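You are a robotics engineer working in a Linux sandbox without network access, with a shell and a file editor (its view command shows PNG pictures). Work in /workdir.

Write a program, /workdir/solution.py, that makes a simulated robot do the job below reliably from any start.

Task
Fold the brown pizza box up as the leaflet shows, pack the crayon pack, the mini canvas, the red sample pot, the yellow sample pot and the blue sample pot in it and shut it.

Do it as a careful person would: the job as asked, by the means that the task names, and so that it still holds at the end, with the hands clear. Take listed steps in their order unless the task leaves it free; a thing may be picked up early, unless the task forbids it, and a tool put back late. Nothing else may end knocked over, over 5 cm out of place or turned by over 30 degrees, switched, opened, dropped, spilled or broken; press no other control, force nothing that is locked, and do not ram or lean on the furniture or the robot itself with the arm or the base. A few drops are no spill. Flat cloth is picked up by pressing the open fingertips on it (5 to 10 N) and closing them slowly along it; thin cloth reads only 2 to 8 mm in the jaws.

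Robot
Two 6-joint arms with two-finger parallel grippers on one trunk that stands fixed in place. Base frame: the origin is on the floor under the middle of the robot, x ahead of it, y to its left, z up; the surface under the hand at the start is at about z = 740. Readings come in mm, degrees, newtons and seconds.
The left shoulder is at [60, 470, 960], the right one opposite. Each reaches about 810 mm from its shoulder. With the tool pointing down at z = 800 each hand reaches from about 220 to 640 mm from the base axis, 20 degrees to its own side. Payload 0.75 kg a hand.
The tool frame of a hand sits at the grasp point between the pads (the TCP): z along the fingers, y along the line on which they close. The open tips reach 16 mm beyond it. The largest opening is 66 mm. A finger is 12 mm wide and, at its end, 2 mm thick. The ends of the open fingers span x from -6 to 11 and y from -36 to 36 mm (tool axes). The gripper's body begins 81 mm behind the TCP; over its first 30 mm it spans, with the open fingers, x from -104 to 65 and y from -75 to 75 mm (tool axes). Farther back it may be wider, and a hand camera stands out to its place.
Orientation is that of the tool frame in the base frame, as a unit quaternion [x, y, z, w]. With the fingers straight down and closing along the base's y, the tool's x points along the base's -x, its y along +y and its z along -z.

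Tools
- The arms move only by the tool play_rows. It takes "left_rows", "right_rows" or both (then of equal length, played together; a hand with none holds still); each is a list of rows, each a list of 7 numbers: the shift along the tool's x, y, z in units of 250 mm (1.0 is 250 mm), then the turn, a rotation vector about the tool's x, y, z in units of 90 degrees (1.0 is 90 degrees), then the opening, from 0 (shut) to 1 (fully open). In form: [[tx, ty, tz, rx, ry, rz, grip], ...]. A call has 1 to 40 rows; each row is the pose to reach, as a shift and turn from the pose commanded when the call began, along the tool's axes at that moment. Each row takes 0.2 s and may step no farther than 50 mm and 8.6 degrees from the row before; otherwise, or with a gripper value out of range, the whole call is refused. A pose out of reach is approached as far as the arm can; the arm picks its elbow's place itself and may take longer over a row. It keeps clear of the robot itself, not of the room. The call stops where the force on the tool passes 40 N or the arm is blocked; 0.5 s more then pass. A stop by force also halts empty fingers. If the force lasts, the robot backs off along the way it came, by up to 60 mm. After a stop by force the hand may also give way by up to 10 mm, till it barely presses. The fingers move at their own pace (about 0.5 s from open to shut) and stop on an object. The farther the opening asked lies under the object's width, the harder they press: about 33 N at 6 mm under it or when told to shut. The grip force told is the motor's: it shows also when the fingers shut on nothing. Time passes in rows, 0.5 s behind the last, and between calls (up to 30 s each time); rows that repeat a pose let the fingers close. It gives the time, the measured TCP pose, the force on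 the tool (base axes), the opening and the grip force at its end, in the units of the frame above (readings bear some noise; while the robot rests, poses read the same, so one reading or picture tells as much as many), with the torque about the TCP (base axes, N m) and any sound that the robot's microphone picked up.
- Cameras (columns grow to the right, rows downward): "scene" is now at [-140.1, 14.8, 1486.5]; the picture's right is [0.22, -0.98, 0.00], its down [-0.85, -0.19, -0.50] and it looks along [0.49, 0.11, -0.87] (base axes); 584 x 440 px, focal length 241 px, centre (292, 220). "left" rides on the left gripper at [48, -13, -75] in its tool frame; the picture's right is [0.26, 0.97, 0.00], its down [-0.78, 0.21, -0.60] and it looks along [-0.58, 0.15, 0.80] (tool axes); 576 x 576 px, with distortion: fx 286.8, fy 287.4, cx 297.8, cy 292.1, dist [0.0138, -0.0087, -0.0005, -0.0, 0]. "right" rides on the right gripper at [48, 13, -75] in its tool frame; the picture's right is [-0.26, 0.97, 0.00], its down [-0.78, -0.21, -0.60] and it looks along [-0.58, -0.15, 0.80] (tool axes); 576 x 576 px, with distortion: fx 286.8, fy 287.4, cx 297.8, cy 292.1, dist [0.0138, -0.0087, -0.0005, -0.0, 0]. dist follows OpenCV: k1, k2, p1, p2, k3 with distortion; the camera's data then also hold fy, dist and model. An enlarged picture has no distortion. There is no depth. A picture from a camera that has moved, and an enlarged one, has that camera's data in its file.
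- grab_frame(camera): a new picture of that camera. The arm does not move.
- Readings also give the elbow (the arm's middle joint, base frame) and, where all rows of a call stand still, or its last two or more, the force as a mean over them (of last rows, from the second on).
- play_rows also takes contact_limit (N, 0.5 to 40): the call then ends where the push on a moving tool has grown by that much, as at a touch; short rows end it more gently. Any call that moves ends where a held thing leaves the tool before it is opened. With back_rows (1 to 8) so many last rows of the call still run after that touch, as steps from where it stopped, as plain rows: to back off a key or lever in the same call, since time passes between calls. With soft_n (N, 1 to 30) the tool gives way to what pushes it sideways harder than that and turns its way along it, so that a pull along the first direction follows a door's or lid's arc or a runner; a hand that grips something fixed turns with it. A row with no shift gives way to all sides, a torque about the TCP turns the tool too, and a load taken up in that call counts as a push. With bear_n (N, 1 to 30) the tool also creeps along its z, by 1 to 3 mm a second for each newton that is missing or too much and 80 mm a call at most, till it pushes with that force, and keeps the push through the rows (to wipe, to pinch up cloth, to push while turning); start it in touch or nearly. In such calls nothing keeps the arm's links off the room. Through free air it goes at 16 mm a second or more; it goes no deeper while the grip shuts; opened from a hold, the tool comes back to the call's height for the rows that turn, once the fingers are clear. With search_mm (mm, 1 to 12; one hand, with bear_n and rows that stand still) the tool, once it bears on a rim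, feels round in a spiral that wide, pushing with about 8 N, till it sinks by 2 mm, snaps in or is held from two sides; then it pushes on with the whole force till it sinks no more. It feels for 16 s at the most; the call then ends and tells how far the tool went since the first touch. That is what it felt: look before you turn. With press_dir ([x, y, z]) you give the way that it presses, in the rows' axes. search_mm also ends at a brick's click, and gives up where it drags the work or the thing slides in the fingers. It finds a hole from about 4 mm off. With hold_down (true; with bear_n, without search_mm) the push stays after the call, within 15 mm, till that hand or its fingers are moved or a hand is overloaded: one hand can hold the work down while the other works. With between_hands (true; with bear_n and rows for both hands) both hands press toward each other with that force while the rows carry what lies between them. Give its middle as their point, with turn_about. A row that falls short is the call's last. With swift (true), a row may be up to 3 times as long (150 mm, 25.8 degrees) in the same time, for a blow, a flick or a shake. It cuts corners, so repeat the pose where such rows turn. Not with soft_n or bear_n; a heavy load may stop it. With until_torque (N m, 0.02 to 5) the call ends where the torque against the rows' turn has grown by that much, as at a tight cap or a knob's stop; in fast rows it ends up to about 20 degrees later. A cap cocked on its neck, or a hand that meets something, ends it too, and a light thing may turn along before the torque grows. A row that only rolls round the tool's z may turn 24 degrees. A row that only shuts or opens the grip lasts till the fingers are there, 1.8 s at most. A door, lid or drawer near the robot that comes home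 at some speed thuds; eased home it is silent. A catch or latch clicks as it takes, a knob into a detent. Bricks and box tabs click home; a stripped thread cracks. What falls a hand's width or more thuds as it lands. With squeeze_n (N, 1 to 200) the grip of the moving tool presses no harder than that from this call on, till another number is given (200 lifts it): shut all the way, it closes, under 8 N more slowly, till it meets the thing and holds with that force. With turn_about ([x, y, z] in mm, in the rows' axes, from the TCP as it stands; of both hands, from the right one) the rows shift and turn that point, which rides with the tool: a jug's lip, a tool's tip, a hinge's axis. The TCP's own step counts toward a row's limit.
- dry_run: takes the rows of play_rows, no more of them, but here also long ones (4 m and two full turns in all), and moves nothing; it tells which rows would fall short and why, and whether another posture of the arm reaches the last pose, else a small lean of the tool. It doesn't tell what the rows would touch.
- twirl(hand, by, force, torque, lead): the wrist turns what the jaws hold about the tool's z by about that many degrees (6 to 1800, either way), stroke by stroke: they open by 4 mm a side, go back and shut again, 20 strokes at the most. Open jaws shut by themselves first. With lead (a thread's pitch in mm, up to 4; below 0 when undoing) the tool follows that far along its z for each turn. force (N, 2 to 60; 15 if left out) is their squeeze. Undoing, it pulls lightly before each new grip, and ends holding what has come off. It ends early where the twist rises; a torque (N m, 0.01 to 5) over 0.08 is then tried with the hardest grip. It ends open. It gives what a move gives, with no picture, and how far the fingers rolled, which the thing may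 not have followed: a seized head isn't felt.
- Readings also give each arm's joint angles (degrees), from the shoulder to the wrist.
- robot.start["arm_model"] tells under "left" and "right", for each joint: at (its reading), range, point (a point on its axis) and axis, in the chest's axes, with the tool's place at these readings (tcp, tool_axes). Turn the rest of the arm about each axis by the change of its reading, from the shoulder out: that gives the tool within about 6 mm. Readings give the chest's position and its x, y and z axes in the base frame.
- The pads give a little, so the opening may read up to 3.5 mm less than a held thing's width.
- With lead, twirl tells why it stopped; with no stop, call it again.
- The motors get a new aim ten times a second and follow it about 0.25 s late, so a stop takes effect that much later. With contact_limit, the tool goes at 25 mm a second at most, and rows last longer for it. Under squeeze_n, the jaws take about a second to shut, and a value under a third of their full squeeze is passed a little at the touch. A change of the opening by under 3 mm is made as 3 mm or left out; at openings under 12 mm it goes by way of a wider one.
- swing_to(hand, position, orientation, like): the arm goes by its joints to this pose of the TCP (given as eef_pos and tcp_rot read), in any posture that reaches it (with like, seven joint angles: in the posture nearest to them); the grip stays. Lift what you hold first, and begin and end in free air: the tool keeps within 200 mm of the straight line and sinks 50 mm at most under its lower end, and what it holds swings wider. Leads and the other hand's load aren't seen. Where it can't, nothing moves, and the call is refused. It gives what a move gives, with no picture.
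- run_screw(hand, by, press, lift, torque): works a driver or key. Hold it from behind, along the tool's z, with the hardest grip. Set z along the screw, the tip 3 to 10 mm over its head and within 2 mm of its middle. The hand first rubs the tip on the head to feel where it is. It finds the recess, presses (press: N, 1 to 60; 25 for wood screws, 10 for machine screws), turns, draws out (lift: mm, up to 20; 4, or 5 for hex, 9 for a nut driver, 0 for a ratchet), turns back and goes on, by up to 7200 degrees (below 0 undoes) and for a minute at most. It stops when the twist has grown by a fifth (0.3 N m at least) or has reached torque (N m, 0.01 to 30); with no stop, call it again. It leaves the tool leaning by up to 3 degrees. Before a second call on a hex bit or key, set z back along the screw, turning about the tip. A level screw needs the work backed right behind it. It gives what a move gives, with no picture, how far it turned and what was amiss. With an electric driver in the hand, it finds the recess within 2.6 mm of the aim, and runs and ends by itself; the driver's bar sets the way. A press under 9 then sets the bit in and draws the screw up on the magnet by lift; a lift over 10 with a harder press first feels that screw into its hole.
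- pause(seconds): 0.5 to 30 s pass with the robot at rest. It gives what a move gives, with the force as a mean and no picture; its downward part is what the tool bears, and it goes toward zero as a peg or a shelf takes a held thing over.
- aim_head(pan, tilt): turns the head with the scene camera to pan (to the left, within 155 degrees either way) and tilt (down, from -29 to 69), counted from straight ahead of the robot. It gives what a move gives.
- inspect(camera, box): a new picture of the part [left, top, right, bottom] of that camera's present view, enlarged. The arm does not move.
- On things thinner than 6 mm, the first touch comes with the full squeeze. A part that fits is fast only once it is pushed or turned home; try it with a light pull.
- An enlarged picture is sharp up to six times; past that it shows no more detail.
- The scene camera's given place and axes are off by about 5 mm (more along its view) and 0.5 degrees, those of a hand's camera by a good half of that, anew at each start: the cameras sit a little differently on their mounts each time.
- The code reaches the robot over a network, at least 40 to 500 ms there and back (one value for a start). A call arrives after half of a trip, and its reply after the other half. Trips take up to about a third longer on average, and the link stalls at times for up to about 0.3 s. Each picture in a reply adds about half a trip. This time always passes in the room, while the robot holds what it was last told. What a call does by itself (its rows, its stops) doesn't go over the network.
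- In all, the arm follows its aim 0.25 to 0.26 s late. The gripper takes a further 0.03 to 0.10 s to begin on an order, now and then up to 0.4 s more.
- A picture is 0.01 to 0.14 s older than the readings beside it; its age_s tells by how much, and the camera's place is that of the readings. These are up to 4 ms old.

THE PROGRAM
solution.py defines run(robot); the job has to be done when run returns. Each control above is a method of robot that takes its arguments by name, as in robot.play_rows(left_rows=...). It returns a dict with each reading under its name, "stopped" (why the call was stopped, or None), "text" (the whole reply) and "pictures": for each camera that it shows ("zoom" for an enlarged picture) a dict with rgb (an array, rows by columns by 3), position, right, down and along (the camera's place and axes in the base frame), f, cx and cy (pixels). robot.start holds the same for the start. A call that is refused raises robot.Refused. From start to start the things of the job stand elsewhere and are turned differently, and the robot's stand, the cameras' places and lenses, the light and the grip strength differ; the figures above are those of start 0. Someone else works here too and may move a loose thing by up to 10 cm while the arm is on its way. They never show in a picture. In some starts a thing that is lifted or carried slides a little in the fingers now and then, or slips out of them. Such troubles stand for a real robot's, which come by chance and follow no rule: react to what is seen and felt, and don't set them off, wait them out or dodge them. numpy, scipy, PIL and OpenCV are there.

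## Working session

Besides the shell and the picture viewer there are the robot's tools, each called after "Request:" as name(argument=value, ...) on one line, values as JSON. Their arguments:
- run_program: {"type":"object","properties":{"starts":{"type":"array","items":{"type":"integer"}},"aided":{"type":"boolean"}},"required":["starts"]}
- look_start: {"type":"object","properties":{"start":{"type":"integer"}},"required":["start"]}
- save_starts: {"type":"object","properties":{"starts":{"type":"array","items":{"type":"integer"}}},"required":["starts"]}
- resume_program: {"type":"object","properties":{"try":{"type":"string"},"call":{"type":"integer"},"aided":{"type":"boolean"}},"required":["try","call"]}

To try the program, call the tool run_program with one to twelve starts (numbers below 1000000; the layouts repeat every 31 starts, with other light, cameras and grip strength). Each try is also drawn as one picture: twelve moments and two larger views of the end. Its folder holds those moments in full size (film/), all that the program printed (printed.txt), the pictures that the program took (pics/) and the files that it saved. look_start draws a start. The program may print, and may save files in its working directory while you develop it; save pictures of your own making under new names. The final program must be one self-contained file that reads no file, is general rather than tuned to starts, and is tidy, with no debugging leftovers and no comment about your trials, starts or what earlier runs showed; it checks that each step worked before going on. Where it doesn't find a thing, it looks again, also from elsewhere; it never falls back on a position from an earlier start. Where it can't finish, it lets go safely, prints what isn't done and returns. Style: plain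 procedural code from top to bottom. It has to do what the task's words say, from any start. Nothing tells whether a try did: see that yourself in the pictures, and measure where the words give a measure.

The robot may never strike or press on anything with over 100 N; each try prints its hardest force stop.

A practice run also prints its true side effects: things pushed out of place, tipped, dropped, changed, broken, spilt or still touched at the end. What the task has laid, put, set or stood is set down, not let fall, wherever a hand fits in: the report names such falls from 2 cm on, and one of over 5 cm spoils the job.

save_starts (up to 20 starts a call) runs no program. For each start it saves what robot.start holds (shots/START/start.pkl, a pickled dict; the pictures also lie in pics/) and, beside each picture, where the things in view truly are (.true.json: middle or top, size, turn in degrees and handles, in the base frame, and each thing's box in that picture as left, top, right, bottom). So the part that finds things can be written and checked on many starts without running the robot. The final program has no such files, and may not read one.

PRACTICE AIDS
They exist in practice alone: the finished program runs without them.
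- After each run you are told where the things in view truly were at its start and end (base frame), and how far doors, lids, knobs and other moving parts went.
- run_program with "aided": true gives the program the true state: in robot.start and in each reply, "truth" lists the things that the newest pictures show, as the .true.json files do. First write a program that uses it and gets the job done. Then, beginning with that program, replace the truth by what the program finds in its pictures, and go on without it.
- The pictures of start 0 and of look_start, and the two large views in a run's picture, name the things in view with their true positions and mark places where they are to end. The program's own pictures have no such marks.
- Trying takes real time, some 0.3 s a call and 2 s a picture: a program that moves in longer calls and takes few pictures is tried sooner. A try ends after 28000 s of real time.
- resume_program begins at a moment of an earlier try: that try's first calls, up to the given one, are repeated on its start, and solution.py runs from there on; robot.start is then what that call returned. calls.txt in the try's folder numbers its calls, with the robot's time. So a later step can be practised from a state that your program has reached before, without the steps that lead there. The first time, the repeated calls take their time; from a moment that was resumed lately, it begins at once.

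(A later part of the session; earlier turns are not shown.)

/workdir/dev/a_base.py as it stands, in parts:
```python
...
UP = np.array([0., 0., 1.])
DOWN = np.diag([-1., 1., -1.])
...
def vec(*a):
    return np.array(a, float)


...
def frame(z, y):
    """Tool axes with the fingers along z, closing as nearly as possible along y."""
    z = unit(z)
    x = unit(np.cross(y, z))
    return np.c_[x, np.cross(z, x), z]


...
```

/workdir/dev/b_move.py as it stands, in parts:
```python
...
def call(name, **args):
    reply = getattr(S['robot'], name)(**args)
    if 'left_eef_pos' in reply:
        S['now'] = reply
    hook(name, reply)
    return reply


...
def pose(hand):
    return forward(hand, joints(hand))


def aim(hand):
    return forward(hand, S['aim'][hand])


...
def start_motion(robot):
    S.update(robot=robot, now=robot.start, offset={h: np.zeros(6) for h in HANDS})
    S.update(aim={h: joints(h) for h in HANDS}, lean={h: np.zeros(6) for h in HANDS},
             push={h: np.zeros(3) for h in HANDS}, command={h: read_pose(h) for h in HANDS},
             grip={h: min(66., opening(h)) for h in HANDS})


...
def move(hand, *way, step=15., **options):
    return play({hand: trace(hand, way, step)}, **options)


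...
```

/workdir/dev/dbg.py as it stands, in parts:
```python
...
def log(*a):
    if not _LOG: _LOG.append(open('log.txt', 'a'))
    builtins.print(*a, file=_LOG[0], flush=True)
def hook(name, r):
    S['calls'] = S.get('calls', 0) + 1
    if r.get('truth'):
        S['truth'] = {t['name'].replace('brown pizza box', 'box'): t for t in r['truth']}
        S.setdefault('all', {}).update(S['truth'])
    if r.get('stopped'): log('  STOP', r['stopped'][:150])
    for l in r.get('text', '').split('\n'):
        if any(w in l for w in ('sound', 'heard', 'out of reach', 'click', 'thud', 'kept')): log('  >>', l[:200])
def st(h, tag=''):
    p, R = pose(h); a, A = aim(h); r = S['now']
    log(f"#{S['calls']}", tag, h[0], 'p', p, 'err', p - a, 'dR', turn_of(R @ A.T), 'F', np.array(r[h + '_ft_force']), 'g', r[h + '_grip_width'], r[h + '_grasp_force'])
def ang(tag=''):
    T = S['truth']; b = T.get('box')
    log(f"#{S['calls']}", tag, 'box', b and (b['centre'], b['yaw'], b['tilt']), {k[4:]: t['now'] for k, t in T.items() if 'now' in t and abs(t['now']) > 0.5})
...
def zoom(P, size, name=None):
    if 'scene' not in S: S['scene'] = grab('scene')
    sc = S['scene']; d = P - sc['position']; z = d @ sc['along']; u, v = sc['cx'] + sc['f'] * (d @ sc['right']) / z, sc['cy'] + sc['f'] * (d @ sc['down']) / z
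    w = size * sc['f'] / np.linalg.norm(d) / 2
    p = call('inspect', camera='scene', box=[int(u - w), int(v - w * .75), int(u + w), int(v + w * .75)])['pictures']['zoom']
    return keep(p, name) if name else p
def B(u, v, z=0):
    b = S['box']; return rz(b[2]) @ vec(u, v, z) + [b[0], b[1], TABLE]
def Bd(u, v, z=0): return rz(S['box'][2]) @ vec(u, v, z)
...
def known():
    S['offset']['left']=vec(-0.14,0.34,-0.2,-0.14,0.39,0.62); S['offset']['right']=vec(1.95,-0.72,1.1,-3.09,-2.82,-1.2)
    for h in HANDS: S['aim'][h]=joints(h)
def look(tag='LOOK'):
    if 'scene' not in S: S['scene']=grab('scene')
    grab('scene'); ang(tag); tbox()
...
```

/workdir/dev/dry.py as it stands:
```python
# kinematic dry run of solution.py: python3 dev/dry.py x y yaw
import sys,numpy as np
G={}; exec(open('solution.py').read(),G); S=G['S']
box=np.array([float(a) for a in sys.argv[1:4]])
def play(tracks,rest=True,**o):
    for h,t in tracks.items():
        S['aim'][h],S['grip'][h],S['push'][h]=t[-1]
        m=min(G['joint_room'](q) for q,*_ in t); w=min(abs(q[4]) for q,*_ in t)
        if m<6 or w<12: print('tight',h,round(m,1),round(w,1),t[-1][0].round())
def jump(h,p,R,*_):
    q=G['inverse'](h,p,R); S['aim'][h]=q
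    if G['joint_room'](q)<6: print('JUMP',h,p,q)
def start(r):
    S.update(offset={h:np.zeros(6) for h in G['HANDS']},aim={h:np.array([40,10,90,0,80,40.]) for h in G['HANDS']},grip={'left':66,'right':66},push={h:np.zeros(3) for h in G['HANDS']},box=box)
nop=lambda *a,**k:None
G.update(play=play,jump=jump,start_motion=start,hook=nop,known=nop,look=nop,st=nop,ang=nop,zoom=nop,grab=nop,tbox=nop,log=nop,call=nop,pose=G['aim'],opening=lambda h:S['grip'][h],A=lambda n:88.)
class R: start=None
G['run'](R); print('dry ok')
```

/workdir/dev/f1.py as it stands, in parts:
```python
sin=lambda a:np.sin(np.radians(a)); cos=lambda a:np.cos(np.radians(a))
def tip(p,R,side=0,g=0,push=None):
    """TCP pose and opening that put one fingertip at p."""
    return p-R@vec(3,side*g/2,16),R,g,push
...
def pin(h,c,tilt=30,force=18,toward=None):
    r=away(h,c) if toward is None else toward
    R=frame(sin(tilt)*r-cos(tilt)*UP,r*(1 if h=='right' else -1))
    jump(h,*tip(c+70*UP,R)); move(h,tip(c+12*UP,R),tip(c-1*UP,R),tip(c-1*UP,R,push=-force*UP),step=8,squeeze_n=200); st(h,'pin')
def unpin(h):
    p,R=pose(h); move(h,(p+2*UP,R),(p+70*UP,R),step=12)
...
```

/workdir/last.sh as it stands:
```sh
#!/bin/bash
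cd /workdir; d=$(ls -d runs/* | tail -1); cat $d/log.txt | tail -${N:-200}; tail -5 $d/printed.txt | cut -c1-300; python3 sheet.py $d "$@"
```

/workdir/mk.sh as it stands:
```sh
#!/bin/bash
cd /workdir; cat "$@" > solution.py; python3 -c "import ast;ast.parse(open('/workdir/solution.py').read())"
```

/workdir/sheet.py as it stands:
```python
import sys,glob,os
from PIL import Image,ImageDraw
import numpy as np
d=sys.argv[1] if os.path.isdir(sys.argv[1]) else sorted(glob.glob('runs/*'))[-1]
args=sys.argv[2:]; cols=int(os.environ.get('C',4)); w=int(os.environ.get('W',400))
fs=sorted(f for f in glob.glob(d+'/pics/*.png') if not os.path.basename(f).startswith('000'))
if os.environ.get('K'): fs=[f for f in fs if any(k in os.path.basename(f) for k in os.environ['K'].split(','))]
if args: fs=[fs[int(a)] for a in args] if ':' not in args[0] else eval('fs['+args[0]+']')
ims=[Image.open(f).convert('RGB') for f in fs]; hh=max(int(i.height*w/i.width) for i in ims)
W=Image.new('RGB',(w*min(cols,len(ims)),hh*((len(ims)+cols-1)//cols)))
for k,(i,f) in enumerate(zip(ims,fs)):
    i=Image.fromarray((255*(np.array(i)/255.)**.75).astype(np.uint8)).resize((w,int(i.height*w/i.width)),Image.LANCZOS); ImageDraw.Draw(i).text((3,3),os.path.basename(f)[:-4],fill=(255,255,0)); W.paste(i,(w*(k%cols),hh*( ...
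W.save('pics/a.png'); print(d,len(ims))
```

```bash
cd /workdir && K=zoom W=600 ./last.sh
```

```text
#3 LOOK box ([388.0, 108.0, 741.0], -8.0, 0) {'right side': 5.5, 'right back ear': 0.7, 'left front ear': 0.7, 'left side': 8.9}
#7 pin r p [377.   27.2 757. ] err [1.1 1.9 4.2] dR [ 0.5 -0.4 -0. ] F [ 1.5  2.1 23. ] g 0.0 26.2
#8 LOOK box ([386.0, 104.0, 741.0], -8.0, 0) {'left front ear': 0.6, 'right side': 5.6, 'left side': 9.1}
#10 down l p [509.9 125.3 755.4] err [ 1.4 -0.1  1.1] dR [-0.4 -0.1  0.4] F [ 3.6 -1.2  1. ] g 65.7 0.2
#11 edge l p [499.  128.  754.9] err [0.4 1.2 0.6] dR [-0.3 -0.2  0.2] F [ 8.3 -1.   1.5] g 66.0 0.1
#11  box ([385.0, 104.0, 741.0], -8.0, 0) {'right side': 5.7, 'right back ear': 0.6, 'left front ear': 0.6, 'left side': 9.1}
#12 arc10 l p [496.3 128.7 764. ] err [-1.6  1.7 -0.8] dR [0.2 0.5 0.1] F [-1.2  5.  -0.2] g 66.0 0.9
#12  box ([384.0, 104.0, 741.0], -8.0, 0) {'right side': 15.6, 'right back ear': 0.6, 'left front ear': 0.6, 'left side': 9.1}
#13 arc25 l p [493.  128.9 773.8] err [-1.   1.4 -3.3] dR [0.3 0.4 0.2] F [4.4 0.7 0. ] g 66.0 0.9
#13  box ([384.0, 105.0, 741.0], -8.0, 0) {'right side': 26.3, 'right back ear': 0.6, 'left front ear': 0.6, 'left side': 9.1}
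#14 arc45 l p [483.8 130.5 786.7] err [-0.5  1.6 -4.4] dR [0.3 0.4 0.4] F [7.4 0.1 0.8] g 66.0 0.9
#14  box ([383.0, 104.0, 741.0], -8.0, 0) {'right side': 44.2, 'right back ear': 0.6, 'left front ear': 0.6, 'left side': 9.1}
#15 (-20, 36) l p [474.1 132.  794.2] err [4.4 1.1 2. ] dR [-0.4 -0.6  0.6] F [ 4.  -0.9  0.4] g 66.0 1.1
#15  box ([383.0, 104.0, 741.0], -8.0, 0) {'right side': 58.2, 'right back ear': 0.6, 'left front ear': 0.6, 'left side': 9.1}
#16 (0, 36) l p [454.9 133.2 797.2] err [ 5.1 -0.5  4.9] dR [-0.7 -0.8  0.4] F [ 3.8 -1.4  1.4] g 66.0 0.6
#16  box ([383.0, 104.0, 741.0], -8.0, 0) {'right side': 81.3, 'right back ear': 0.6, 'left front ear': 0.6, 'left side': 9.1}
#17 (18, 30) l p [437.2 135.7 792.1] err [ 5.2 -0.5  5.9] dR [-0.7 -1.   0.2] F [ 3.  -0.6  1. ] g 66.0 1.1
#17  box ([383.0, 104.0, 741.0], -8.0, 0) {'right side': 106.0, 'right back ear': 0.6, 'left front ear': 0.6, 'left side': 9.1}
#18 (30, 20) l p [423.9 137.6 780.9] err [ 3.8 -0.3  4.6] dR [-0.7 -0.7  0.3] F [-0.3  1.2  0.4] g 66.0 0.7
#18  box ([383.0, 104.0, 741.0], -8.0, 0) {'right side': 133.2, 'left front ear': 0.6, 'left side': 9.1}
#19 (np.float64(34.77332974640645), np.float64(11.317485623690757)) l p [422.4 136.6 776.3] err [ 7.  -2.   8.7] dR [-0.9 -1.1  0.3] F [3.7 0.  5.6] g 65.7 0.0
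#19  box ([383.0, 104.0, 741.0], -8.0, 0) {'right side': 140.9, 'right front ear': -5.9, 'right back ear': -5.9, 'left front ear': 0.6, 'left side': 9.1}
#21 LOOK box ([383.0, 104.0, 741.0], -8.0, 0) {'right side': 74.3, 'right back ear': -0.7, 'right front ear': -0.7, 'left front ear': 0.6, 'left side': 9.1}
#24 down l p [270.7 156.8 754.1] err [ 0.   1.  -1.4] dR [-0.   0.1 -0. ] F [-0.8  2.5  2.6] g 65.4 0.1
#25 edge l p [271.3 155.7 753.9] err [-9.2  1.3 -1.6] dR [ 0.7  1.  -0.5] F [-20.1   8.1   8.9] g 66.0 0.8
#25  box ([383.0, 104.0, 741.0], -8.0, 0) {'left side': 9.1, 'right front ear': -0.7, 'right side': 74.3, 'left front ear': 0.6}
#26 arc10 l p [271.9 156.  755.2] err [ -9.4   1.6 -10.8] dR [ 1.3  1.4 -0.3] F [-13.1  -3.3  -8. ] g 66.0 1.1
#26  box ([383.0, 104.0, 741.0], -8.0, 0) {'left side': 9.1, 'right front ear': -0.7, 'right side': 74.3, 'left front ear': 0.6}
#27 arc25 l p [285.3 155.7 776.6] err [ 0.2  1.9 -1.7] dR [ 0.1 -0.   0.3] F [-7.5  2.2  1.3] g 66.0 0.5
#27  box ([385.0, 103.0, 741.0], -8.0, 0) {'left side': 25.3, 'right front ear': -0.7, 'right side': 74.2, 'left front ear': 0.6}
#28 arc45 l p [293.3 154.6 788.5] err [-1.5  2.1 -3.9] dR [0.4 0.2 0.1] F [-5.3  1.4 -2.2] g 66.0 1.1
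#28  box ([385.0, 103.0, 741.0], -8.0, 0) {'left side': 41.6, 'right front ear': -0.7, 'left front ear': 0.6, 'right side': 74.2}
#29 (-20, 36) l p [305.7 150.1 793.7] err [-3.9 -0.3  0.2] dR [ 0.2  0.5 -0.4] F [-3.   1.6  2.5] g 66.0 1.0
#29  box ([385.0, 103.0, 741.0], -8.0, 0) {'left side': 59.1, 'right front ear': -0.7, 'left front ear': 0.6, 'right side': 74.2}
#30 (0, 36) l p [326.4 146.6 794.5] err [-3. -1.  1.] dR [-0.   0.2 -0.3] F [-0.6 -2.5  0.3] g 66.0 0.3
#30  box ([385.0, 103.0, 741.0], -8.0, 0) {'left side': 83.2, 'left front ear': 0.6, 'right front ear': -0.7, 'right side': 74.2}
#31 (18, 30) l p [344.9 145.1 787.6] err [-2.3 -0.1  0.1] dR [-0.1  0.2 -0.1] F [-3.2 -0.2  0.8] g 66.0 0.7
#31  box ([385.0, 103.0, 741.0], -8.0, 0) {'left side': 113.5, 'left front ear': 0.6, 'right front ear': -0.7, 'right side': 74.2}
#32 (30, 20) l p [357.9 143.2 777.9] err [-1.3 -0.3  0.4] dR [-0.   0.2 -0.3] F [-1.8  1.4  4.1] g 66.0 0.7
#32  box ([385.0, 103.0, 741.0], -8.0, 0) {'left side': 142.0, 'left front ear': -8.1, 'left back ear': -8.1, 'right front ear': -0.7, 'right side': 74.2}
#33 (np.float64(33.8289343482927), np.float64(14.31272515972408)) l p [360.6 142.4 775.1] err [-2.3 -0.5  3.3] dR [-0.   0.2 -0. ] F [-8.   5.6  5.7] g 66.0 0.5
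#33  box ([386.0, 103.0, 741.0], -8.0, 0) {'left side': 148.8, 'left front ear': -24.9, 'left back ear': -24.8, 'right front ear': -0.7, 'right side': 74.2}
#35 LOOK box ([386.0, 102.0, 741.0], -9.0, 0) {'left side': 79.0, 'left back ear': -8.3, 'right front ear': -0.7, 'left front ear': -8.3, 'right side': 74.2}
runs/020_start1 2
```

```bash
cd /workdir && cat > dev/e7.py <<'EOF'
def run(robot):
    start_motion(robot); hook('',robot.start); known(); look()
    h='left'
    jump(h,vec(400,150,900),DOWN)
    jump('right',aim('right')[0]+60*UP,aim('right')[1])
    pin('right',B(0,-75),force=20); look()
    for H,n,s,skew,mode in((B(91,30),Bd(-1,0),1,20,'hold'),(B(-91,30),Bd(1,0),-1,10,'cycle')):
        R=frame(-UP*cos(skew)+Bd(0,-1)*sin(skew),s*n)
        def at(x,z,f=None): return tip(H+x*n+z*UP,R,-s,66,f)
        jump(h,*at(-28,80)); move(h,at(-28,38))
        inn=[at(0,36),at(18,30),at(31,20)]; out=[at(18,30),at(-28,38)]
        if mode=='hold':
            for t in(0,3,10,30,30):
                move(h,*inn,step=8); ang('in')
                if t: call('pause',seconds=t); ang(f'held {t}')
                move(h,*out,step=10); ang('out')
        else:
            for t in(1,1,3,5):
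                for k in range(t): move(h,*inn,*out[:-1],at(-28,38),step=12,rest=False)
                ang(f'cycles {t}')
        move(h,at(-28,80)); call('pause',seconds=20); look()
EOF
./mk.sh dev/a_base.py dev/b_move.py dev/dbg.py dev/f1.py dev/e7.py;  python3 dev/dry.py 388 108 -8; tail -1 runs/020*/calls.txt
```

```text
dry ok
125 195.3 s inspect
```

Request:
resume_program(try="runs/020_start1", call=125, aided=true)

```text
start 1: the program ran to its end; ended at 388 s after 41 calls; force stops 0; side effects: kit box is still touched; picture: runs/021_start1/film.png
truly, at the start (base frame, mm): brown pizza box middle [380.0, 59.0, 741.0], turned -8.0 degrees; crayon pack middle [418.0, -220.0, 748.0], turned -6.0 degrees; brown pizza box inside top [380.0, 60.0, 742.0], turned -8.0 degrees; mini canvas middle [317.0, -277.0, 748.0], turned -21.0 degrees; red sample pot middle [566.0, -125.0, 749.0], turned -114.0 degrees; yellow sample pot middle [537.0, -236.0, 749.0], turned -144.0 degrees; blue sample pot middle [608.0, -263.0, 749.0], turned -45.0 degrees; brown pizza box front wall middle [362.0, -61.0, 741.0], turned to -0.0 degrees (shut 90.0, open 0.0); brown pizza box left side middle [264.0, 76.0, 741.0], turned to -0.0 degrees (shut 90.0, open 0.0); brown pizza box wall top middle [358.0, -89.0, 741.0], turned to -0.0 degrees (shut 90.0, open 0.0); brown pizza box left front ear middle [246.0, -44.0, 741.0], turned to -0.0 degrees (shut 90.0, open 0.0); brown pizza box right side middle [495.0, 42.0, 741.0], turned to 0.0 degrees (shut 90.0, open 0.0); brown pizza box inner wall middle [354.0, -116.0, 741.0], turned to -0.0 degrees (shut 90.0, open 0.0); brown pizza box back wall middle [397.0, 178.0, 741.0], turned to -0.0 degrees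 (shut 90.0, open 0.0); brown pizza box right front ear middle [477.0, -78.0, 741.0], turned to -0.0 degrees (shut 90.0, open 0.0); brown pizza box left back ear middle [282.0, 195.0, 741.0], turned to 0.0 degrees (shut 90.0, open 0.0)
truly, at the end (base frame, mm): brown pizza box middle [383.0, 101.0, 741.0], turned -8.0 degrees; crayon pack middle [418.0, -220.0, 748.0], turned -6.0 degrees; brown pizza box inside top [384.0, 102.0, 742.0], turned -8.0 degrees; mini canvas middle [317.0, -277.0, 748.0], turned -21.0 degrees; red sample pot middle [566.0, -125.0, 749.0], turned -114.0 degrees; yellow sample pot middle [537.0, -236.0, 749.0], turned -144.0 degrees; blue sample pot middle [608.0, -263.0, 749.0], turned -45.0 degrees; brown pizza box front wall middle [366.0, -19.0, 741.0], turned to 0.0 degrees (shut 90.0, open 0.0); brown pizza box wall top middle [362.0, -47.0, 741.0], turned to -0.0 degrees (shut 90.0, open 0.0); brown pizza box left side middle [289.0, 115.0, 767.0], turned to 80.2 degrees (shut 90.0, open 0.0); brown pizza box inner wall middle [358.0, -74.0, 741.0], turned to -0.0 degrees (shut 90.0, open 0.0); brown pizza box right front ear middle [460.0, -33.0, 766.0], turned to -1.2 degrees (shut 90.0, open 0.0); brown pizza box left front ear middle [267.0, -5.0, 766.0], turned to -8.8 degrees (shut 90.0, open 0.0); brown pizza box left back ear middle [302.0, 234.0, 766.0], turned to -8.8 degrees (shut 90.0, open 0.0); brown pizza box right side middle [477.0, 87.0, 767.0], turned to 80.9 degrees (shut 90.0, open 0.0); brown pizza box back wall middle [401.0, 220.0, 741.0], turned to 0.0 degrees (shut 90.0, open 0.0)
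truly, parts that move: brown pizza box front wall turns from 90 (shut) to 0 (open) degrees: -0 at the start, -0 to 0.1 on the way, 0 at the end; brown pizza box left side turns from 90 (shut) to 0 (open) degrees: -0 at the start, -0 to 148.8 on the way, 80.2 at the end; brown pizza box wall top turns from 90 (shut) to 0 (open) degrees: -0 at the start, -0 to -0 on the way, -0 at the end; brown pizza box left front ear turns from 90 (shut) to 0 (open) degrees: -0 at the start, -24.9 to 0.7 on the way, -8.8 at the end; brown pizza box right side turns from 90 (shut) to 0 (open) degrees: 0 at the start, 0 to 140.9 on the way, 80.9 at the end; brown pizza box inner wall turns from 90 (shut) to 0 (open) degrees: -0 at the start, -0 to -0 on the way, -0 at the end; brown pizza box back wall turns from 90 (shut) to 0 (open) degrees: -0 at the start, -0 to 0.2 on the way, 0 at the end; brown pizza box right front ear turns from 90 (shut) to 0 (open) degrees: -0 at the start, -5.9 to 0.2 on the way, -1.2 at the end
```

```bash
cd /workdir && cat $(ls -d runs/* | tail -1)/log.txt
```

```text
#3 LOOK box ([386.0, 102.0, 741.0], -9.0, 0) {'left side': 79.0, 'left back ear': -8.3, 'right front ear': -0.7, 'left front ear': -8.3, 'right side': 74.2}
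#7 pin r p [373.5  21.2 757.2] err [1.  1.7 4.4] dR [ 0.3 -0.3 -0.1] F [-1.5 -4.9 24.5] g 0.0 25.7
#8 LOOK box ([384.0, 100.0, 741.0], -9.0, 0) {'right front ear': -0.7, 'left front ear': -8.3, 'left side': 78.7, 'right side': 74.0, 'right back ear': -0.7}
#11 in box ([384.0, 100.0, 741.0], -9.0, 0) {'right side': 138.2, 'right front ear': -1.7, 'right back ear': -1.6, 'left front ear': -8.3, 'left side': 78.6}
#12 out box ([384.0, 100.0, 741.0], -9.0, 0) {'right side': 76.5, 'right back ear': -1.3, 'right front ear': -1.3, 'left front ear': -8.3, 'left side': 78.6}
#13 in box ([384.0, 100.0, 741.0], -9.0, 0) {'right side': 138.4, 'right front ear': -1.9, 'right back ear': -1.9, 'left front ear': -8.3, 'left side': 78.6}
#14 held 3 box ([384.0, 100.0, 741.0], -9.0, 0) {'right side': 138.2, 'right front ear': -2.2, 'right back ear': -2.1, 'left front ear': -8.3, 'left side': 78.6}
#15 out box ([384.0, 100.0, 741.0], -9.0, 0) {'right side': 80.2, 'right back ear': -1.2, 'right front ear': -1.2, 'left front ear': -8.3, 'left side': 78.6}
#16 in box ([384.0, 100.0, 741.0], -9.0, 0) {'right side': 137.8, 'right front ear': -1.3, 'right back ear': -1.3, 'left front ear': -8.3, 'left side': 78.6}
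#17 held 10 box ([384.0, 100.0, 741.0], -9.0, 0) {'right side': 137.8, 'right front ear': -1.3, 'right back ear': -1.3, 'left front ear': -8.3, 'left side': 78.6}
#18 out box ([384.0, 100.0, 741.0], -9.0, 0) {'right side': 80.6, 'right back ear': -1.3, 'right front ear': -1.3, 'left front ear': -8.3, 'left side': 78.6}
#19 in box ([384.0, 100.0, 741.0], -9.0, 0) {'right side': 137.8, 'right front ear': -1.3, 'right back ear': -1.3, 'left front ear': -8.3, 'left side': 78.6}
#20 held 30 box ([384.0, 101.0, 741.0], -8.0, 0) {'right side': 137.3, 'right front ear': -1.3, 'right back ear': -1.3, 'left front ear': -8.2, 'left side': 78.6}
#21 out box ([384.0, 101.0, 741.0], -8.0, 0) {'right side': 80.6, 'right back ear': -1.3, 'right front ear': -1.3, 'left front ear': -8.2, 'left side': 78.6}
#22 in box ([384.0, 101.0, 741.0], -8.0, 0) {'right side': 138.5, 'right front ear': -2.0, 'right back ear': -2.0, 'left front ear': -8.2, 'left side': 78.6}
#23 held 30 box ([383.0, 101.0, 741.0], -8.0, 0) {'right side': 137.5, 'right front ear': -1.8, 'right back ear': -1.7, 'left front ear': -8.2, 'left side': 78.6}
#24 out box ([383.0, 101.0, 741.0], -8.0, 0) {'right side': 81.0, 'right back ear': -1.3, 'right front ear': -1.3, 'left front ear': -8.2, 'left side': 78.6}
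#27 LOOK box ([383.0, 101.0, 741.0], -8.0, 0) {'right side': 81.0, 'right front ear': -1.2, 'left front ear': -8.2, 'right back ear': -1.3, 'left side': 78.5}
#30 cycles 1 box ([383.0, 101.0, 741.0], -8.0, 0) {'left side': 79.3, 'left back ear': -8.9, 'right front ear': -1.2, 'left front ear': -8.9, 'right side': 81.0}
#31 cycles 1 box ([383.0, 101.0, 741.0], -8.0, 0) {'left side': 79.4, 'left back ear': -8.9, 'right front ear': -1.2, 'left front ear': -8.9, 'right side': 81.0}
#34 cycles 3 box ([383.0, 101.0, 741.0], -8.0, 0) {'left side': 79.7, 'left back ear': -8.9, 'right front ear': -1.2, 'left front ear': -8.9, 'right side': 81.0}
#39 cycles 5 box ([383.0, 101.0, 741.0], -8.0, 0) {'left side': 80.3, 'left back ear': -8.9, 'right front ear': -1.2, 'left front ear': -8.9, 'right side': 81.0}
#42 LOOK box ([383.0, 101.0, 741.0], -8.0, 0) {'left side': 80.2, 'right front ear': -1.2, 'left front ear': -8.8, 'left back ear': -8.8, 'right side': 80.9}
```

```bash
cd /workdir && cat >> dev/f1.py <<'EOF'
def insist(h,point,most=14,times=3):
    """Lean on until the hand has got to the point."""
    p,R,g=point[:3]; extra=np.zeros(3)
    for k in range(times):
        extra=extra+p-pose(h)[0]; extra*=min(1,most/max(1e-6,np.linalg.norm(extra)))
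        move(h,(p+extra,R,g),step=4)
def over(h,H,n,s,skew,top=152):
    R=frame(-UP*cos(skew)+Bd(0,-1)*sin(skew),s*n)
    def at(x,z,f=None): return tip(H+x*n+z*UP,R,-s,66,f)
    jump(h,*at(-28,80)); move(h,at(-28,38),at(0,36),at(18,30),at(-34*cos(top),34*sin(top)+1),step=8)
    insist(h,at(-34*cos(top),34*sin(top)+1)); st(h); ang('over')
    move(h,at(18,30),at(-20,38),at(-20,80),step=12); ang('rest')
def ear(h,su,sv,s,skew=20,end=22):
    O=B(91*su,92.2*sv); a=Bd(-su,0); b=Bd(0,-sv)
    R=frame(-UP*cos(skew)+b*sin(skew),s*a)
    def at(x,y,g,z=20): return tip(O+x*a+y*b+z*UP,R,s,g)
    jump(h,*at(-40,-28,0,75)); move(h,at(-40,-28,0,70),at(-40,-28,0))
    for w in((0,-32,0),(22,-25,0),(38,-8,55),(38,15,46),(30,32,34),(end,40,end+1.5)):
        move(h,at(*w),step=8); ang(str(w))
    st(h); call('pause',seconds=3); zoom(O,250)
    move(h,at(32,32,40),at(40,15,50),at(40,-10,55),at(40,-10,55,75),step=12); look()
EOF
cat > dev/e7.py <<'EOF'
def run(robot):
    start_motion(robot); hook('',robot.start); known(); look()
    h='left'
    jump(h,vec(400,150,900),DOWN)
    jump('right',aim('right')[0]+60*UP,aim('right')[1])
    pin('right',B(0,-75),force=20); look()
    over(h,B(91,30),Bd(-1,0),1,20); over(h,B(-91,30),Bd(1,0),-1,10); look()
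    ear(h,1,1,-1); ear(h,-1,1,1)
    unpin('right'); jump('right',vec(380,-150,900),DOWN)
    pin('left',B(0,60),force=15,tilt=20,toward=Bd(0,-1)); look()
    ear('right',1,-1,1); ear('right',-1,-1,-1)
    zoom(B(0,0,20),400)
EOF
./mk.sh dev/a_base.py dev/b_move.py dev/dbg.py dev/f1.py dev/e7.py;  python3 dev/dry.py 383 101 -8; tail -1 runs/021*/calls.txt
```

```text
dry ok
166 388.2 s grab_frame
```

Request:
resume_program(try="runs/021_start1", call=166, aided=true)

```text
start 1: the program crashed; ended at 476 s after 49 calls; force stops 1, the hardest at 45 N; side effects: kit box left back ear is still touched; picture: runs/022_start1/film.png
truly, at the start (base frame, mm): brown pizza box middle [380.0, 59.0, 741.0], turned -8.0 degrees; crayon pack middle [418.0, -220.0, 748.0], turned -6.0 degrees; brown pizza box inside top [380.0, 60.0, 742.0], turned -8.0 degrees; mini canvas middle [317.0, -277.0, 748.0], turned -21.0 degrees; red sample pot middle [566.0, -125.0, 749.0], turned -114.0 degrees; yellow sample pot middle [537.0, -236.0, 749.0], turned -144.0 degrees; blue sample pot middle [608.0, -263.0, 749.0], turned -45.0 degrees; brown pizza box front wall middle [362.0, -61.0, 741.0], turned to -0.0 degrees (shut 90.0, open 0.0); brown pizza box left side middle [264.0, 76.0, 741.0], turned to -0.0 degrees (shut 90.0, open 0.0); brown pizza box wall top middle [358.0, -89.0, 741.0], turned to -0.0 degrees (shut 90.0, open 0.0); brown pizza box left front ear middle [246.0, -44.0, 741.0], turned to -0.0 degrees (shut 90.0, open 0.0); brown pizza box right side middle [495.0, 42.0, 741.0], turned to 0.0 degrees (shut 90.0, open 0.0); brown pizza box inner wall middle [354.0, -116.0, 741.0], turned to -0.0 degrees (shut 90.0, open 0.0); brown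 pizza box back wall middle [397.0, 178.0, 741.0], turned to -0.0 degrees (shut 90.0, open 0.0); brown pizza box right front ear middle [477.0, -78.0, 741.0], turned to -0.0 degrees (shut 90.0, open 0.0); brown pizza box left back ear middle [282.0, 195.0, 741.0], turned to 0.0 degrees (shut 90.0, open 0.0)
truly, at the end (base frame, mm): brown pizza box middle [547.0, 114.0, 780.0], turned 43.0 degrees; crayon pack middle [418.0, -220.0, 748.0], turned -6.0 degrees; brown pizza box inside top [546.0, 115.0, 781.0], turned 43.0 degrees; mini canvas middle [317.0, -277.0, 748.0], turned -21.0 degrees; yellow sample pot middle [537.0, -236.0, 749.0], turned -144.0 degrees; brown pizza box left back ear middle [412.0, 147.0, 753.0], turned to -25.8 degrees (shut 90.0, open 0.0); brown pizza box back wall middle [470.0, 196.0, 741.0], turned to 24.5 degrees (shut 90.0, open 0.0); brown pizza box left side middle [492.0, 71.0, 793.0], turned to 147.3 degrees (shut 90.0, open 0.0); brown pizza box left lid wing middle [309.0, 210.0, 745.0], turned to 1.1 degrees (shut 90.0, open 0.0); brown pizza box lid middle [390.0, 281.0, 744.0], turned to 2.0 degrees (shut 90.0, open 0.0); brown pizza box right back ear middle [554.0, 275.0, 745.0], turned to 24.5 degrees (shut 90.0, open 0.0); brown pizza box right lid wing middle [467.0, 358.0, 745.0], turned to 1.3 degrees (shut 90.0, open 0.0); brown pizza box left front ear middle [560.0, -10.0, 850.0], turned to -21.1 degrees (shut 90.0, open 0.0); brown pizza box right side middle [631.0, 195.0, 783.0], turned to 6.9 degrees (shut 90.0, open 0.0); brown pizza box lid flap middle [313.0, 364.0, 749.0], turned to 1.2 degrees (shut 90.0, open 0.0); brown pizza box front wall middle [622.0, 34.0, 831.0], turned to 2.4 degrees (shut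 90.0, open 0.0)
truly, parts that move: brown pizza box front wall turns from 90 (shut) to 0 (open) degrees: -0 at the start, -0 to 3 on the way, 2.4 at the end; brown pizza box left side turns from 90 (shut) to 0 (open) degrees: -0 at the start, -0 to 151.5 on the way, 147.3 at the end; brown pizza box wall top turns from 90 (shut) to 0 (open) degrees: -0 at the start, -0 to 0.1 on the way, 0.1 at the end; brown pizza box left front ear turns from 90 (shut) to 0 (open) degrees: -0 at the start, -41.1 to -0 on the way, -21.1 at the end; brown pizza box right side turns from 90 (shut) to 0 (open) degrees: 0 at the start, 0 to 146.6 on the way, 6.9 at the end; brown pizza box inner wall turns from 90 (shut) to 0 (open) degrees: -0 at the start, -0 to -0 on the way, 0 at the end; brown pizza box back wall turns from 90 (shut) to 0 (open) degrees: -0 at the start, -7.3 to 24.6 on the way, 24.5 at the end; brown pizza box right front ear turns from 90 (shut) to 0 (open) degrees: -0 at the start, -19.9 to -0 on the way, -2.5 at the end
Traceback (most recent call last):
  File "solution.py", line 349, in run
    ear('right',1,-1,1); ear('right',-1,-1,-1)
    ~~~^^^^^^^^^^^^^^^^
  File "solution.py", line 334, in ear
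    jump(h,*at(-40,-28,0,75)); move(h,at(-40,-28,0,70),at(-40,-28,0))
    ~~~~^^^^^^^^^^^^^^^^^^^^^
  File "solution.py", line 241, in jump
    place, axes = command_for(hand, q, np.zeros(6))
                  ~~~~~~~~~~~^^^^^^^^^^^^^^^^^^^^^^
  File "solution.py", line 177, in command_for
    middle, half = friction_band(hand, q)
                   ~~~~~~~~~~~~~^^^^^^^^^
  File "solution.py", line 125, in friction_band
    points, axes, p, R = chain(hand, q)
                         ~~~~~^^^^^^^^^
  File "solution.py", line 83, in chain
    R1 = rz(s * q[0])
                ~^^^
TypeError: 'NoneType' object is not subscriptable
```

```bash
cd /workdir && K=zoom W=420 C=3 ./last.sh | sed 's/left /L/g; s/right /R/g; s/front ear/fe/g; s/back ear/be/g'
```

```text
#3 LOOK box ([383.0, 101.0, 741.0], -8.0, 0) {'Lside': 80.2, 'Rfe': -1.2, 'Lfe': -8.8, 'Lbe': -8.8, 'Rside': 80.9}
#7 pin r p [371.6  20.4 756.7] err [0.8 2.1 3.9] dR [ 0.5 -0.2  0.2] F [ 1.5  2.1 24.6] g 0.0 25.2
#8 LOOK box ([382.0, 99.0, 741.0], -8.0, 0) {'Rfe': -1.2, 'Lfe': -8.8, 'Rside': 80.8, 'Lside': 80.0, 'Rbe': -1.2}
#13  l p [416.4 131.6 772.5] err [10.  -6.5 11.3] dR [-1.6 -2.   0.2] F [ 7.8 -7.2  2.9] g 66.0 0.6
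#13 over box ([382.0, 99.0, 741.0], -8.0, 0) {'Rside': 146.6, 'Rfe': -19.9, 'Rbe': -19.8, 'Lfe': -8.8, 'Lside': 80.0}
#14 rest box ([382.0, 99.0, 741.0], -8.0, 0) {'Rside': 85.6, 'Rbe': -5.7, 'Rfe': -5.8, 'Lfe': -8.8, 'Lside': 80.0}
#19  l p [359.8 137.  773. ] err [-0.7 -4.5  6. ] dR [-0.9 -0.4 -0.2] F [-2.1 -0.9  5.2] g 66.0 0.8
#19 over box ([382.0, 99.0, 741.0], -8.0, 0) {'Lside': 150.7, 'Lfe': -32.3, 'Lbe': -32.2, 'Rfe': -5.8, 'Rside': 85.6}
#20 rest box ([382.0, 99.0, 741.0], -8.0, 0) {'Lside': 87.5, 'Rfe': -5.8, 'Lfe': -13.0, 'Lbe': -13.0, 'Rside': 85.6}
#21 LOOK box ([382.0, 99.0, 741.0], -8.0, 0) {'Lside': 87.5, 'Rfe': -5.8, 'Lfe': -13.0, 'Lbe': -13.0, 'Rside': 85.6}
#24 (0, -32, 0) box ([382.0, 98.0, 741.0], -8.0, 0) {'Rbe': 8.8, 'Rfe': -5.7, 'Lfe': -13.0, 'Rside': 97.3, 'Lside': 87.5}
#25 (22, -25, 0) box ([382.0, 98.0, 742.0], -8.0, 1) {'Rbe': 9.4, 'front wall': 1.0, 'back wall': -4.2, 'Rfe': -5.7, 'Lfe': -13.0, 'Rside': 119.6, 'Lside': 87.5}
#26 (38, -8, 55) box ([376.0, 100.0, 741.0], -5.0, 0) {'front wall': 0.9, 'Rfe': -5.7, 'Rside': 138.0, 'Lfe': -13.0, 'Lside': 87.4}
#27 (38, 15, 46) box ([376.0, 99.0, 741.0], -5.0, 0) {'front wall': 0.9, 'Rbe': -3.4, 'Rfe': -6.1, 'Rside': 138.9, 'Lfe': -13.0, 'Lside': 87.4}
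#28 (30, 32, 34) box ([376.0, 99.0, 741.0], -5.0, 0) {'front wall': 0.9, 'Rbe': -1.2, 'Rside': 136.5, 'Rfe': -6.1, 'Lfe': -13.0, 'Lside': 87.4}
#29 (22, 40, 23.5) box ([376.0, 99.0, 741.0], -5.0, 0) {'front wall': 0.9, 'Rside': 122.3, 'Rbe': -1.2, 'Rfe': -6.1, 'Lfe': -13.0, 'Lside': 87.4}
#29  l p [473.1 142.8 778.6] err [3.5 0.7 2.5] dR [-0.1 -0.6  0.1] F [0.3 1.2 0.4] g 23.9 0.0
#33 LOOK box ([375.0, 100.0, 741.0], -5.0, 0) {'front wall': 0.8, 'Rbe': 1.1, 'Rfe': -6.1, 'Lfe': -13.0, 'Lside': 87.3, 'Rside': 85.7}
#36 (0, -32, 0) box ([375.0, 100.0, 741.0], -5.0, 0) {'Lbe': 11.2, 'front wall': 0.8, 'Lfe': -13.0, 'Rfe': -6.1, 'Lside': 97.3}
#37 (22, -25, 0) box ([376.0, 99.0, 744.0], -5.0, 2) {'Lbe': 12.5, 'front wall': 1.7, 'back wall': -7.3, 'Lfe': -13.0, 'Rfe': -6.1, 'Lside': 125.8, 'Rside': 85.7}
#38 (38, -8, 55) box ([388.0, 93.0, 743.0], -9.0, 2) {'Lbe': 10.0, 'front wall': 1.6, 'Lfe': -13.0, 'Rfe': -6.1, 'Lside': 131.8, 'back wall': -6.9, 'Rside': 85.5}
  STOP stopped in row 3 (Lhand): the force on the tool passed its limit at 45 N (the readings are from after the stop); the commanded pose is now the mea
#39 (38, 15, 46) box ([391.0, 88.0, 743.0], -9.0, 1) {'Lbe': 8.9, 'front wall': 1.4, 'Lfe': -13.0, 'back wall': -5.9, 'Rfe': -6.1, 'Lside': 130.5, 'Rside': 85.5}
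#40 (30, 32, 34) box ([399.0, 50.0, 743.0], -3.0, 1) {'Lbe': 9.8, 'Lside': 113.4, 'front wall': 1.4, 'back wall': -3.2, 'Lfe': -24.1, 'Rside': 85.0, 'Rfe': -6.1}
#41 (22, 40, 23.5) box ([396.0, 47.0, 744.0], -1.0, 2) {'Lbe': 11.1, 'Lside': 113.3, 'front wall': 1.6, 'back wall': -3.7, 'Rside': 85.0, 'Lfe': -37.9, 'Rfe': -6.1}
#41  l p [305.6 168.4 777.6] err [6.3 6.7 1.5] dR [-0.  -0.1  2. ] F [-0.4  6.8  0.6] g 23.9 0.0
#45 LOOK box ([395.0, 83.0, 769.0], -6.0, 13) {'Lbe': 8.1, 'front wall': 3.0, 'Lside': 100.0, 'Lfe': -19.6, 'back wall': -3.5, 'Rside': 85.0, 'Rfe': -1.9}
#49 pin l p [405.1 142.3 762. ] err [ 0.3 -5.5  7.9] dR [-0.8 -0.5  0.1] F [-4.  -3.1 17.6] g 0.0 25.2
#50 LOOK box ([547.0, 114.0, 780.0], 43.0, 25) {'Lbe': -25.8, 'back wall': 24.6, 'Lside': 147.4, 'Llid wing': 1.1, 'lid': 2.0, 'Rbe': 24.6, 'Rlid wing': 1.3, 'Lfe': -21.1, 'Rside': 6.9, 'lid flap': 1.2}
                         ~~~~~^^^^^^^^^
  File "solution.py", line 83, in chain
    R1 = rz(s * q[0])
                ~^^^
TypeError: 'NoneType' object is not subscriptable
runs/022_start1 2
```

View /workdir/pics/a.png

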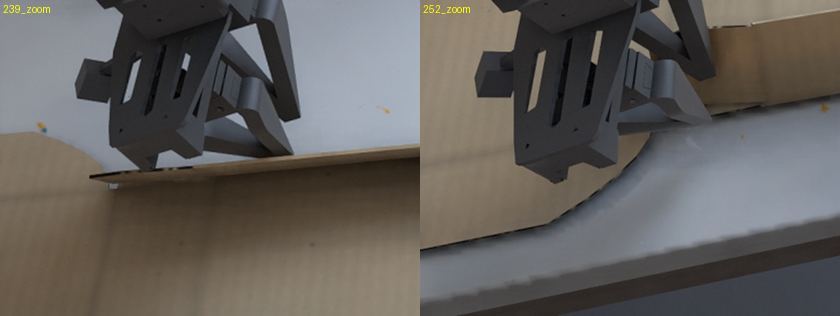

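```bash
cd /workdir && python3 - <<'EOF'
s=open('dev/f1.py').read()
s=s[:s.index('def ear(')]+'''def ear(h,su,sv,s,skew=22,end=22):
    O=B(91*su,92.2*sv); a=Bd(-su,0); b=Bd(0,-sv)
    R=frame(-UP*cos(skew)+b*sin(skew),s*a)
    def outer(x,y,g,z=13): return tip(O+x*a+y*b+z*UP,R,-s,g)
    def inner(x,y,g,z=13): return tip(O+x*a+y*b+z*UP,R,s,g)
    jump(h,*outer(-27,-45,66,75)); move(h,outer(-27,-45,66,70),outer(-27,-45,66))
    for w in(outer(0,-47,66),outer(18,-43,60),outer(33,-30,55),outer(42,-10,30),outer(42,-10,0),inner(42,-10,60),inner(42,12,49),inner(32,30,36),inner(end,40,end+1.5)):
        move(h,w,step=8); ang()
    st(h); call('pause',seconds=3); zoom(O,250)
    move(h,inner(32,30,40),inner(42,12,50),inner(42,-12,55),inner(42,-12,55,75),step=12); look()
'''
open('dev/f1.py','w').write(s)
EOF
cat > dev/e7.py <<'EOF'
def run(robot):
    start_motion(robot); hook('',robot.start); known(); look()
    h='left'
    jump(h,vec(400,150,900),DOWN)
    jump('right',aim('right')[0]+60*UP,aim('right')[1])
    pin('right',B(0,-75),force=20); look()
    ear(h,1,1,-1); ear(h,-1,1,1)
    unpin('right'); jump('right',vec(380,-150,900),DOWN)
    pin('left',B(0,60),force=15,tilt=20,toward=Bd(0,-1)); look()
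    ear('right',1,-1,1); ear('right',-1,-1,-1)
    zoom(B(0,0,20),400)
EOF
cat > last.sh <<'EOF'
#!/bin/bash
cd /workdir; d=$(ls -d runs/* | tail -1); cat $d/log.txt | tail -${N:-200} | sed "s/left /L/g; s/right /R/g; s/front ear/fe/g; s/back ear/be/g; s/'//g; s/\.0,/,/g; s/  */ /g"; tail -3 $d/printed.txt | cut -c1-300; python3 sheet.py $d "$@" 2>/dev/null; tail -1 $d/calls.txt
EOF
./mk.sh dev/a_base.py dev/b_move.py dev/dbg.py dev/f1.py dev/e7.py;  python3 dev/dry.py 383 101 -8; sed -n 184,188p runs/022*/calls.txt
```

```text
dry ok
184 418.5 s play_rows
185 421.7 s play_rows
186 421.7 s grab_frame
187 425.2 s swing_to
188 427.2 s play_rows
```

Request:
resume_program(try="runs/022_start1", call=186, aided=true)

```text
start 1: the program ran to its end; ended at 543 s after 73 calls; force stops 0; side effects: kit box is still touched; picture: runs/023_start1/film.png
truly, at the start (base frame, mm): brown pizza box middle [380.0, 59.0, 741.0], turned -8.0 degrees; crayon pack middle [418.0, -220.0, 748.0], turned -6.0 degrees; brown pizza box inside top [380.0, 60.0, 742.0], turned -8.0 degrees; mini canvas middle [317.0, -277.0, 748.0], turned -21.0 degrees; red sample pot middle [566.0, -125.0, 749.0], turned -114.0 degrees; yellow sample pot middle [537.0, -236.0, 749.0], turned -144.0 degrees; blue sample pot middle [608.0, -263.0, 749.0], turned -45.0 degrees; brown pizza box front wall middle [362.0, -61.0, 741.0], turned to -0.0 degrees (shut 90.0, open 0.0); brown pizza box left side middle [264.0, 76.0, 741.0], turned to -0.0 degrees (shut 90.0, open 0.0); brown pizza box wall top middle [358.0, -89.0, 741.0], turned to -0.0 degrees (shut 90.0, open 0.0); brown pizza box left front ear middle [246.0, -44.0, 741.0], turned to -0.0 degrees (shut 90.0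, open 0.0); brown pizza box right side middle [495.0, 42.0, 741.0], turned to 0.0 degrees (shut 90.0, open 0.0); brown pizza box inner wall middle [354.0, -116.0, 741.0], turned to -0.0 degrees (shut 90.0, open 0.0); brown pizza box back wall middle [397.0, 178.0, 741.0], turned to -0.0 degrees (shut 90.0, open 0.0); brown pizza box right front ear middle [477.0, -78.0, 741.0], turned to -0.0 degrees (shut 90.0, open 0.0); brown pizza box left back ear middle [282.0, 195.0, 741.0], turned to 0.0 degrees (shut 90.0, open 0.0)
truly, at the end (base frame, mm): brown pizza box middle [383.0, 92.0, 741.0], turned -9.0 degrees; crayon pack middle [418.0, -220.0, 748.0], turned -6.0 degrees; brown pizza box inside top [384.0, 93.0, 742.0], turned -9.0 degrees; mini canvas middle [317.0, -277.0, 748.0], turned -21.0 degrees; red sample pot middle [566.0, -125.0, 749.0], turned -114.0 degrees; blue sample pot middle [608.0, -263.0, 749.0], turned -45.0 degrees; brown pizza box back wall middle [403.0, 211.0, 741.0], turned to 0.1 degrees (shut 90.0, open 0.0); brown pizza box left front ear middle [305.0, 11.0, 769.0], turned to 89.9 degrees (shut 90.0, open 0.0); brown pizza box right back ear middle [463.0, 172.0, 769.0], turned to 89.5 degrees (shut 90.0, open 0.0); brown pizza box left back ear middle [333.0, 194.0, 769.0], turned to 87.9 degrees (shut 90.0, open 0.0); brown pizza box right side middle [476.0, 77.0, 767.0], turned to 84.2 degrees (shut 90.0, open 0.0); brown pizza box left side middle [291.0, 107.0, 767.0], turned to 84.5 degrees (shut 90.0, open 0.0); brown pizza box front wall middle [364.0, -27.0, 741.0], turned to 0.1 degrees (shut 90.0, open 0.0); brown pizza box wall top middle [359.0, -55.0, 741.0], turned to -0.0 degrees (shut 90.0, open 0.0); brown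 pizza box inner wall middle [355.0, -83.0, 741.0], turned to -0.0 degrees (shut 90.0, open 0.0); brown pizza box right front ear middle [432.0, -10.0, 770.0], turned to 89.0 degrees (shut 90.0, open 0.0)
truly, parts that move: brown pizza box front wall turns from 90 (shut) to 0 (open) degrees: -0 at the start, -0 to 0.2 on the way, 0.1 at the end; brown pizza box left side turns from 90 (shut) to 0 (open) degrees: -0 at the start, -0 to 151.5 on the way, 84.5 at the end; brown pizza box wall top turns from 90 (shut) to 0 (open) degrees: -0 at the start, -0 to -0 on the way, -0 at the end; brown pizza box left front ear turns from 90 (shut) to 0 (open) degrees: -0 at the start, -32.3 to 155.8 on the way, 89.9 at the end; brown pizza box right side turns from 90 (shut) to 0 (open) degrees: 0 at the start, 0 to 146.6 on the way, 84.2 at the end; brown pizza box inner wall turns from 90 (shut) to 0 (open) degrees: -0 at the start, -0 to -0 on the way, -0 at the end; brown pizza box back wall turns from 90 (shut) to 0 (open) degrees: -0 at the start, -0 to 0.2 on the way, 0.1 at the end; brown pizza box right front ear turns from 90 (shut) to 0 (open) degrees: -0 at the start, -19.9 to 155.1 on the way, 89 at the end
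```

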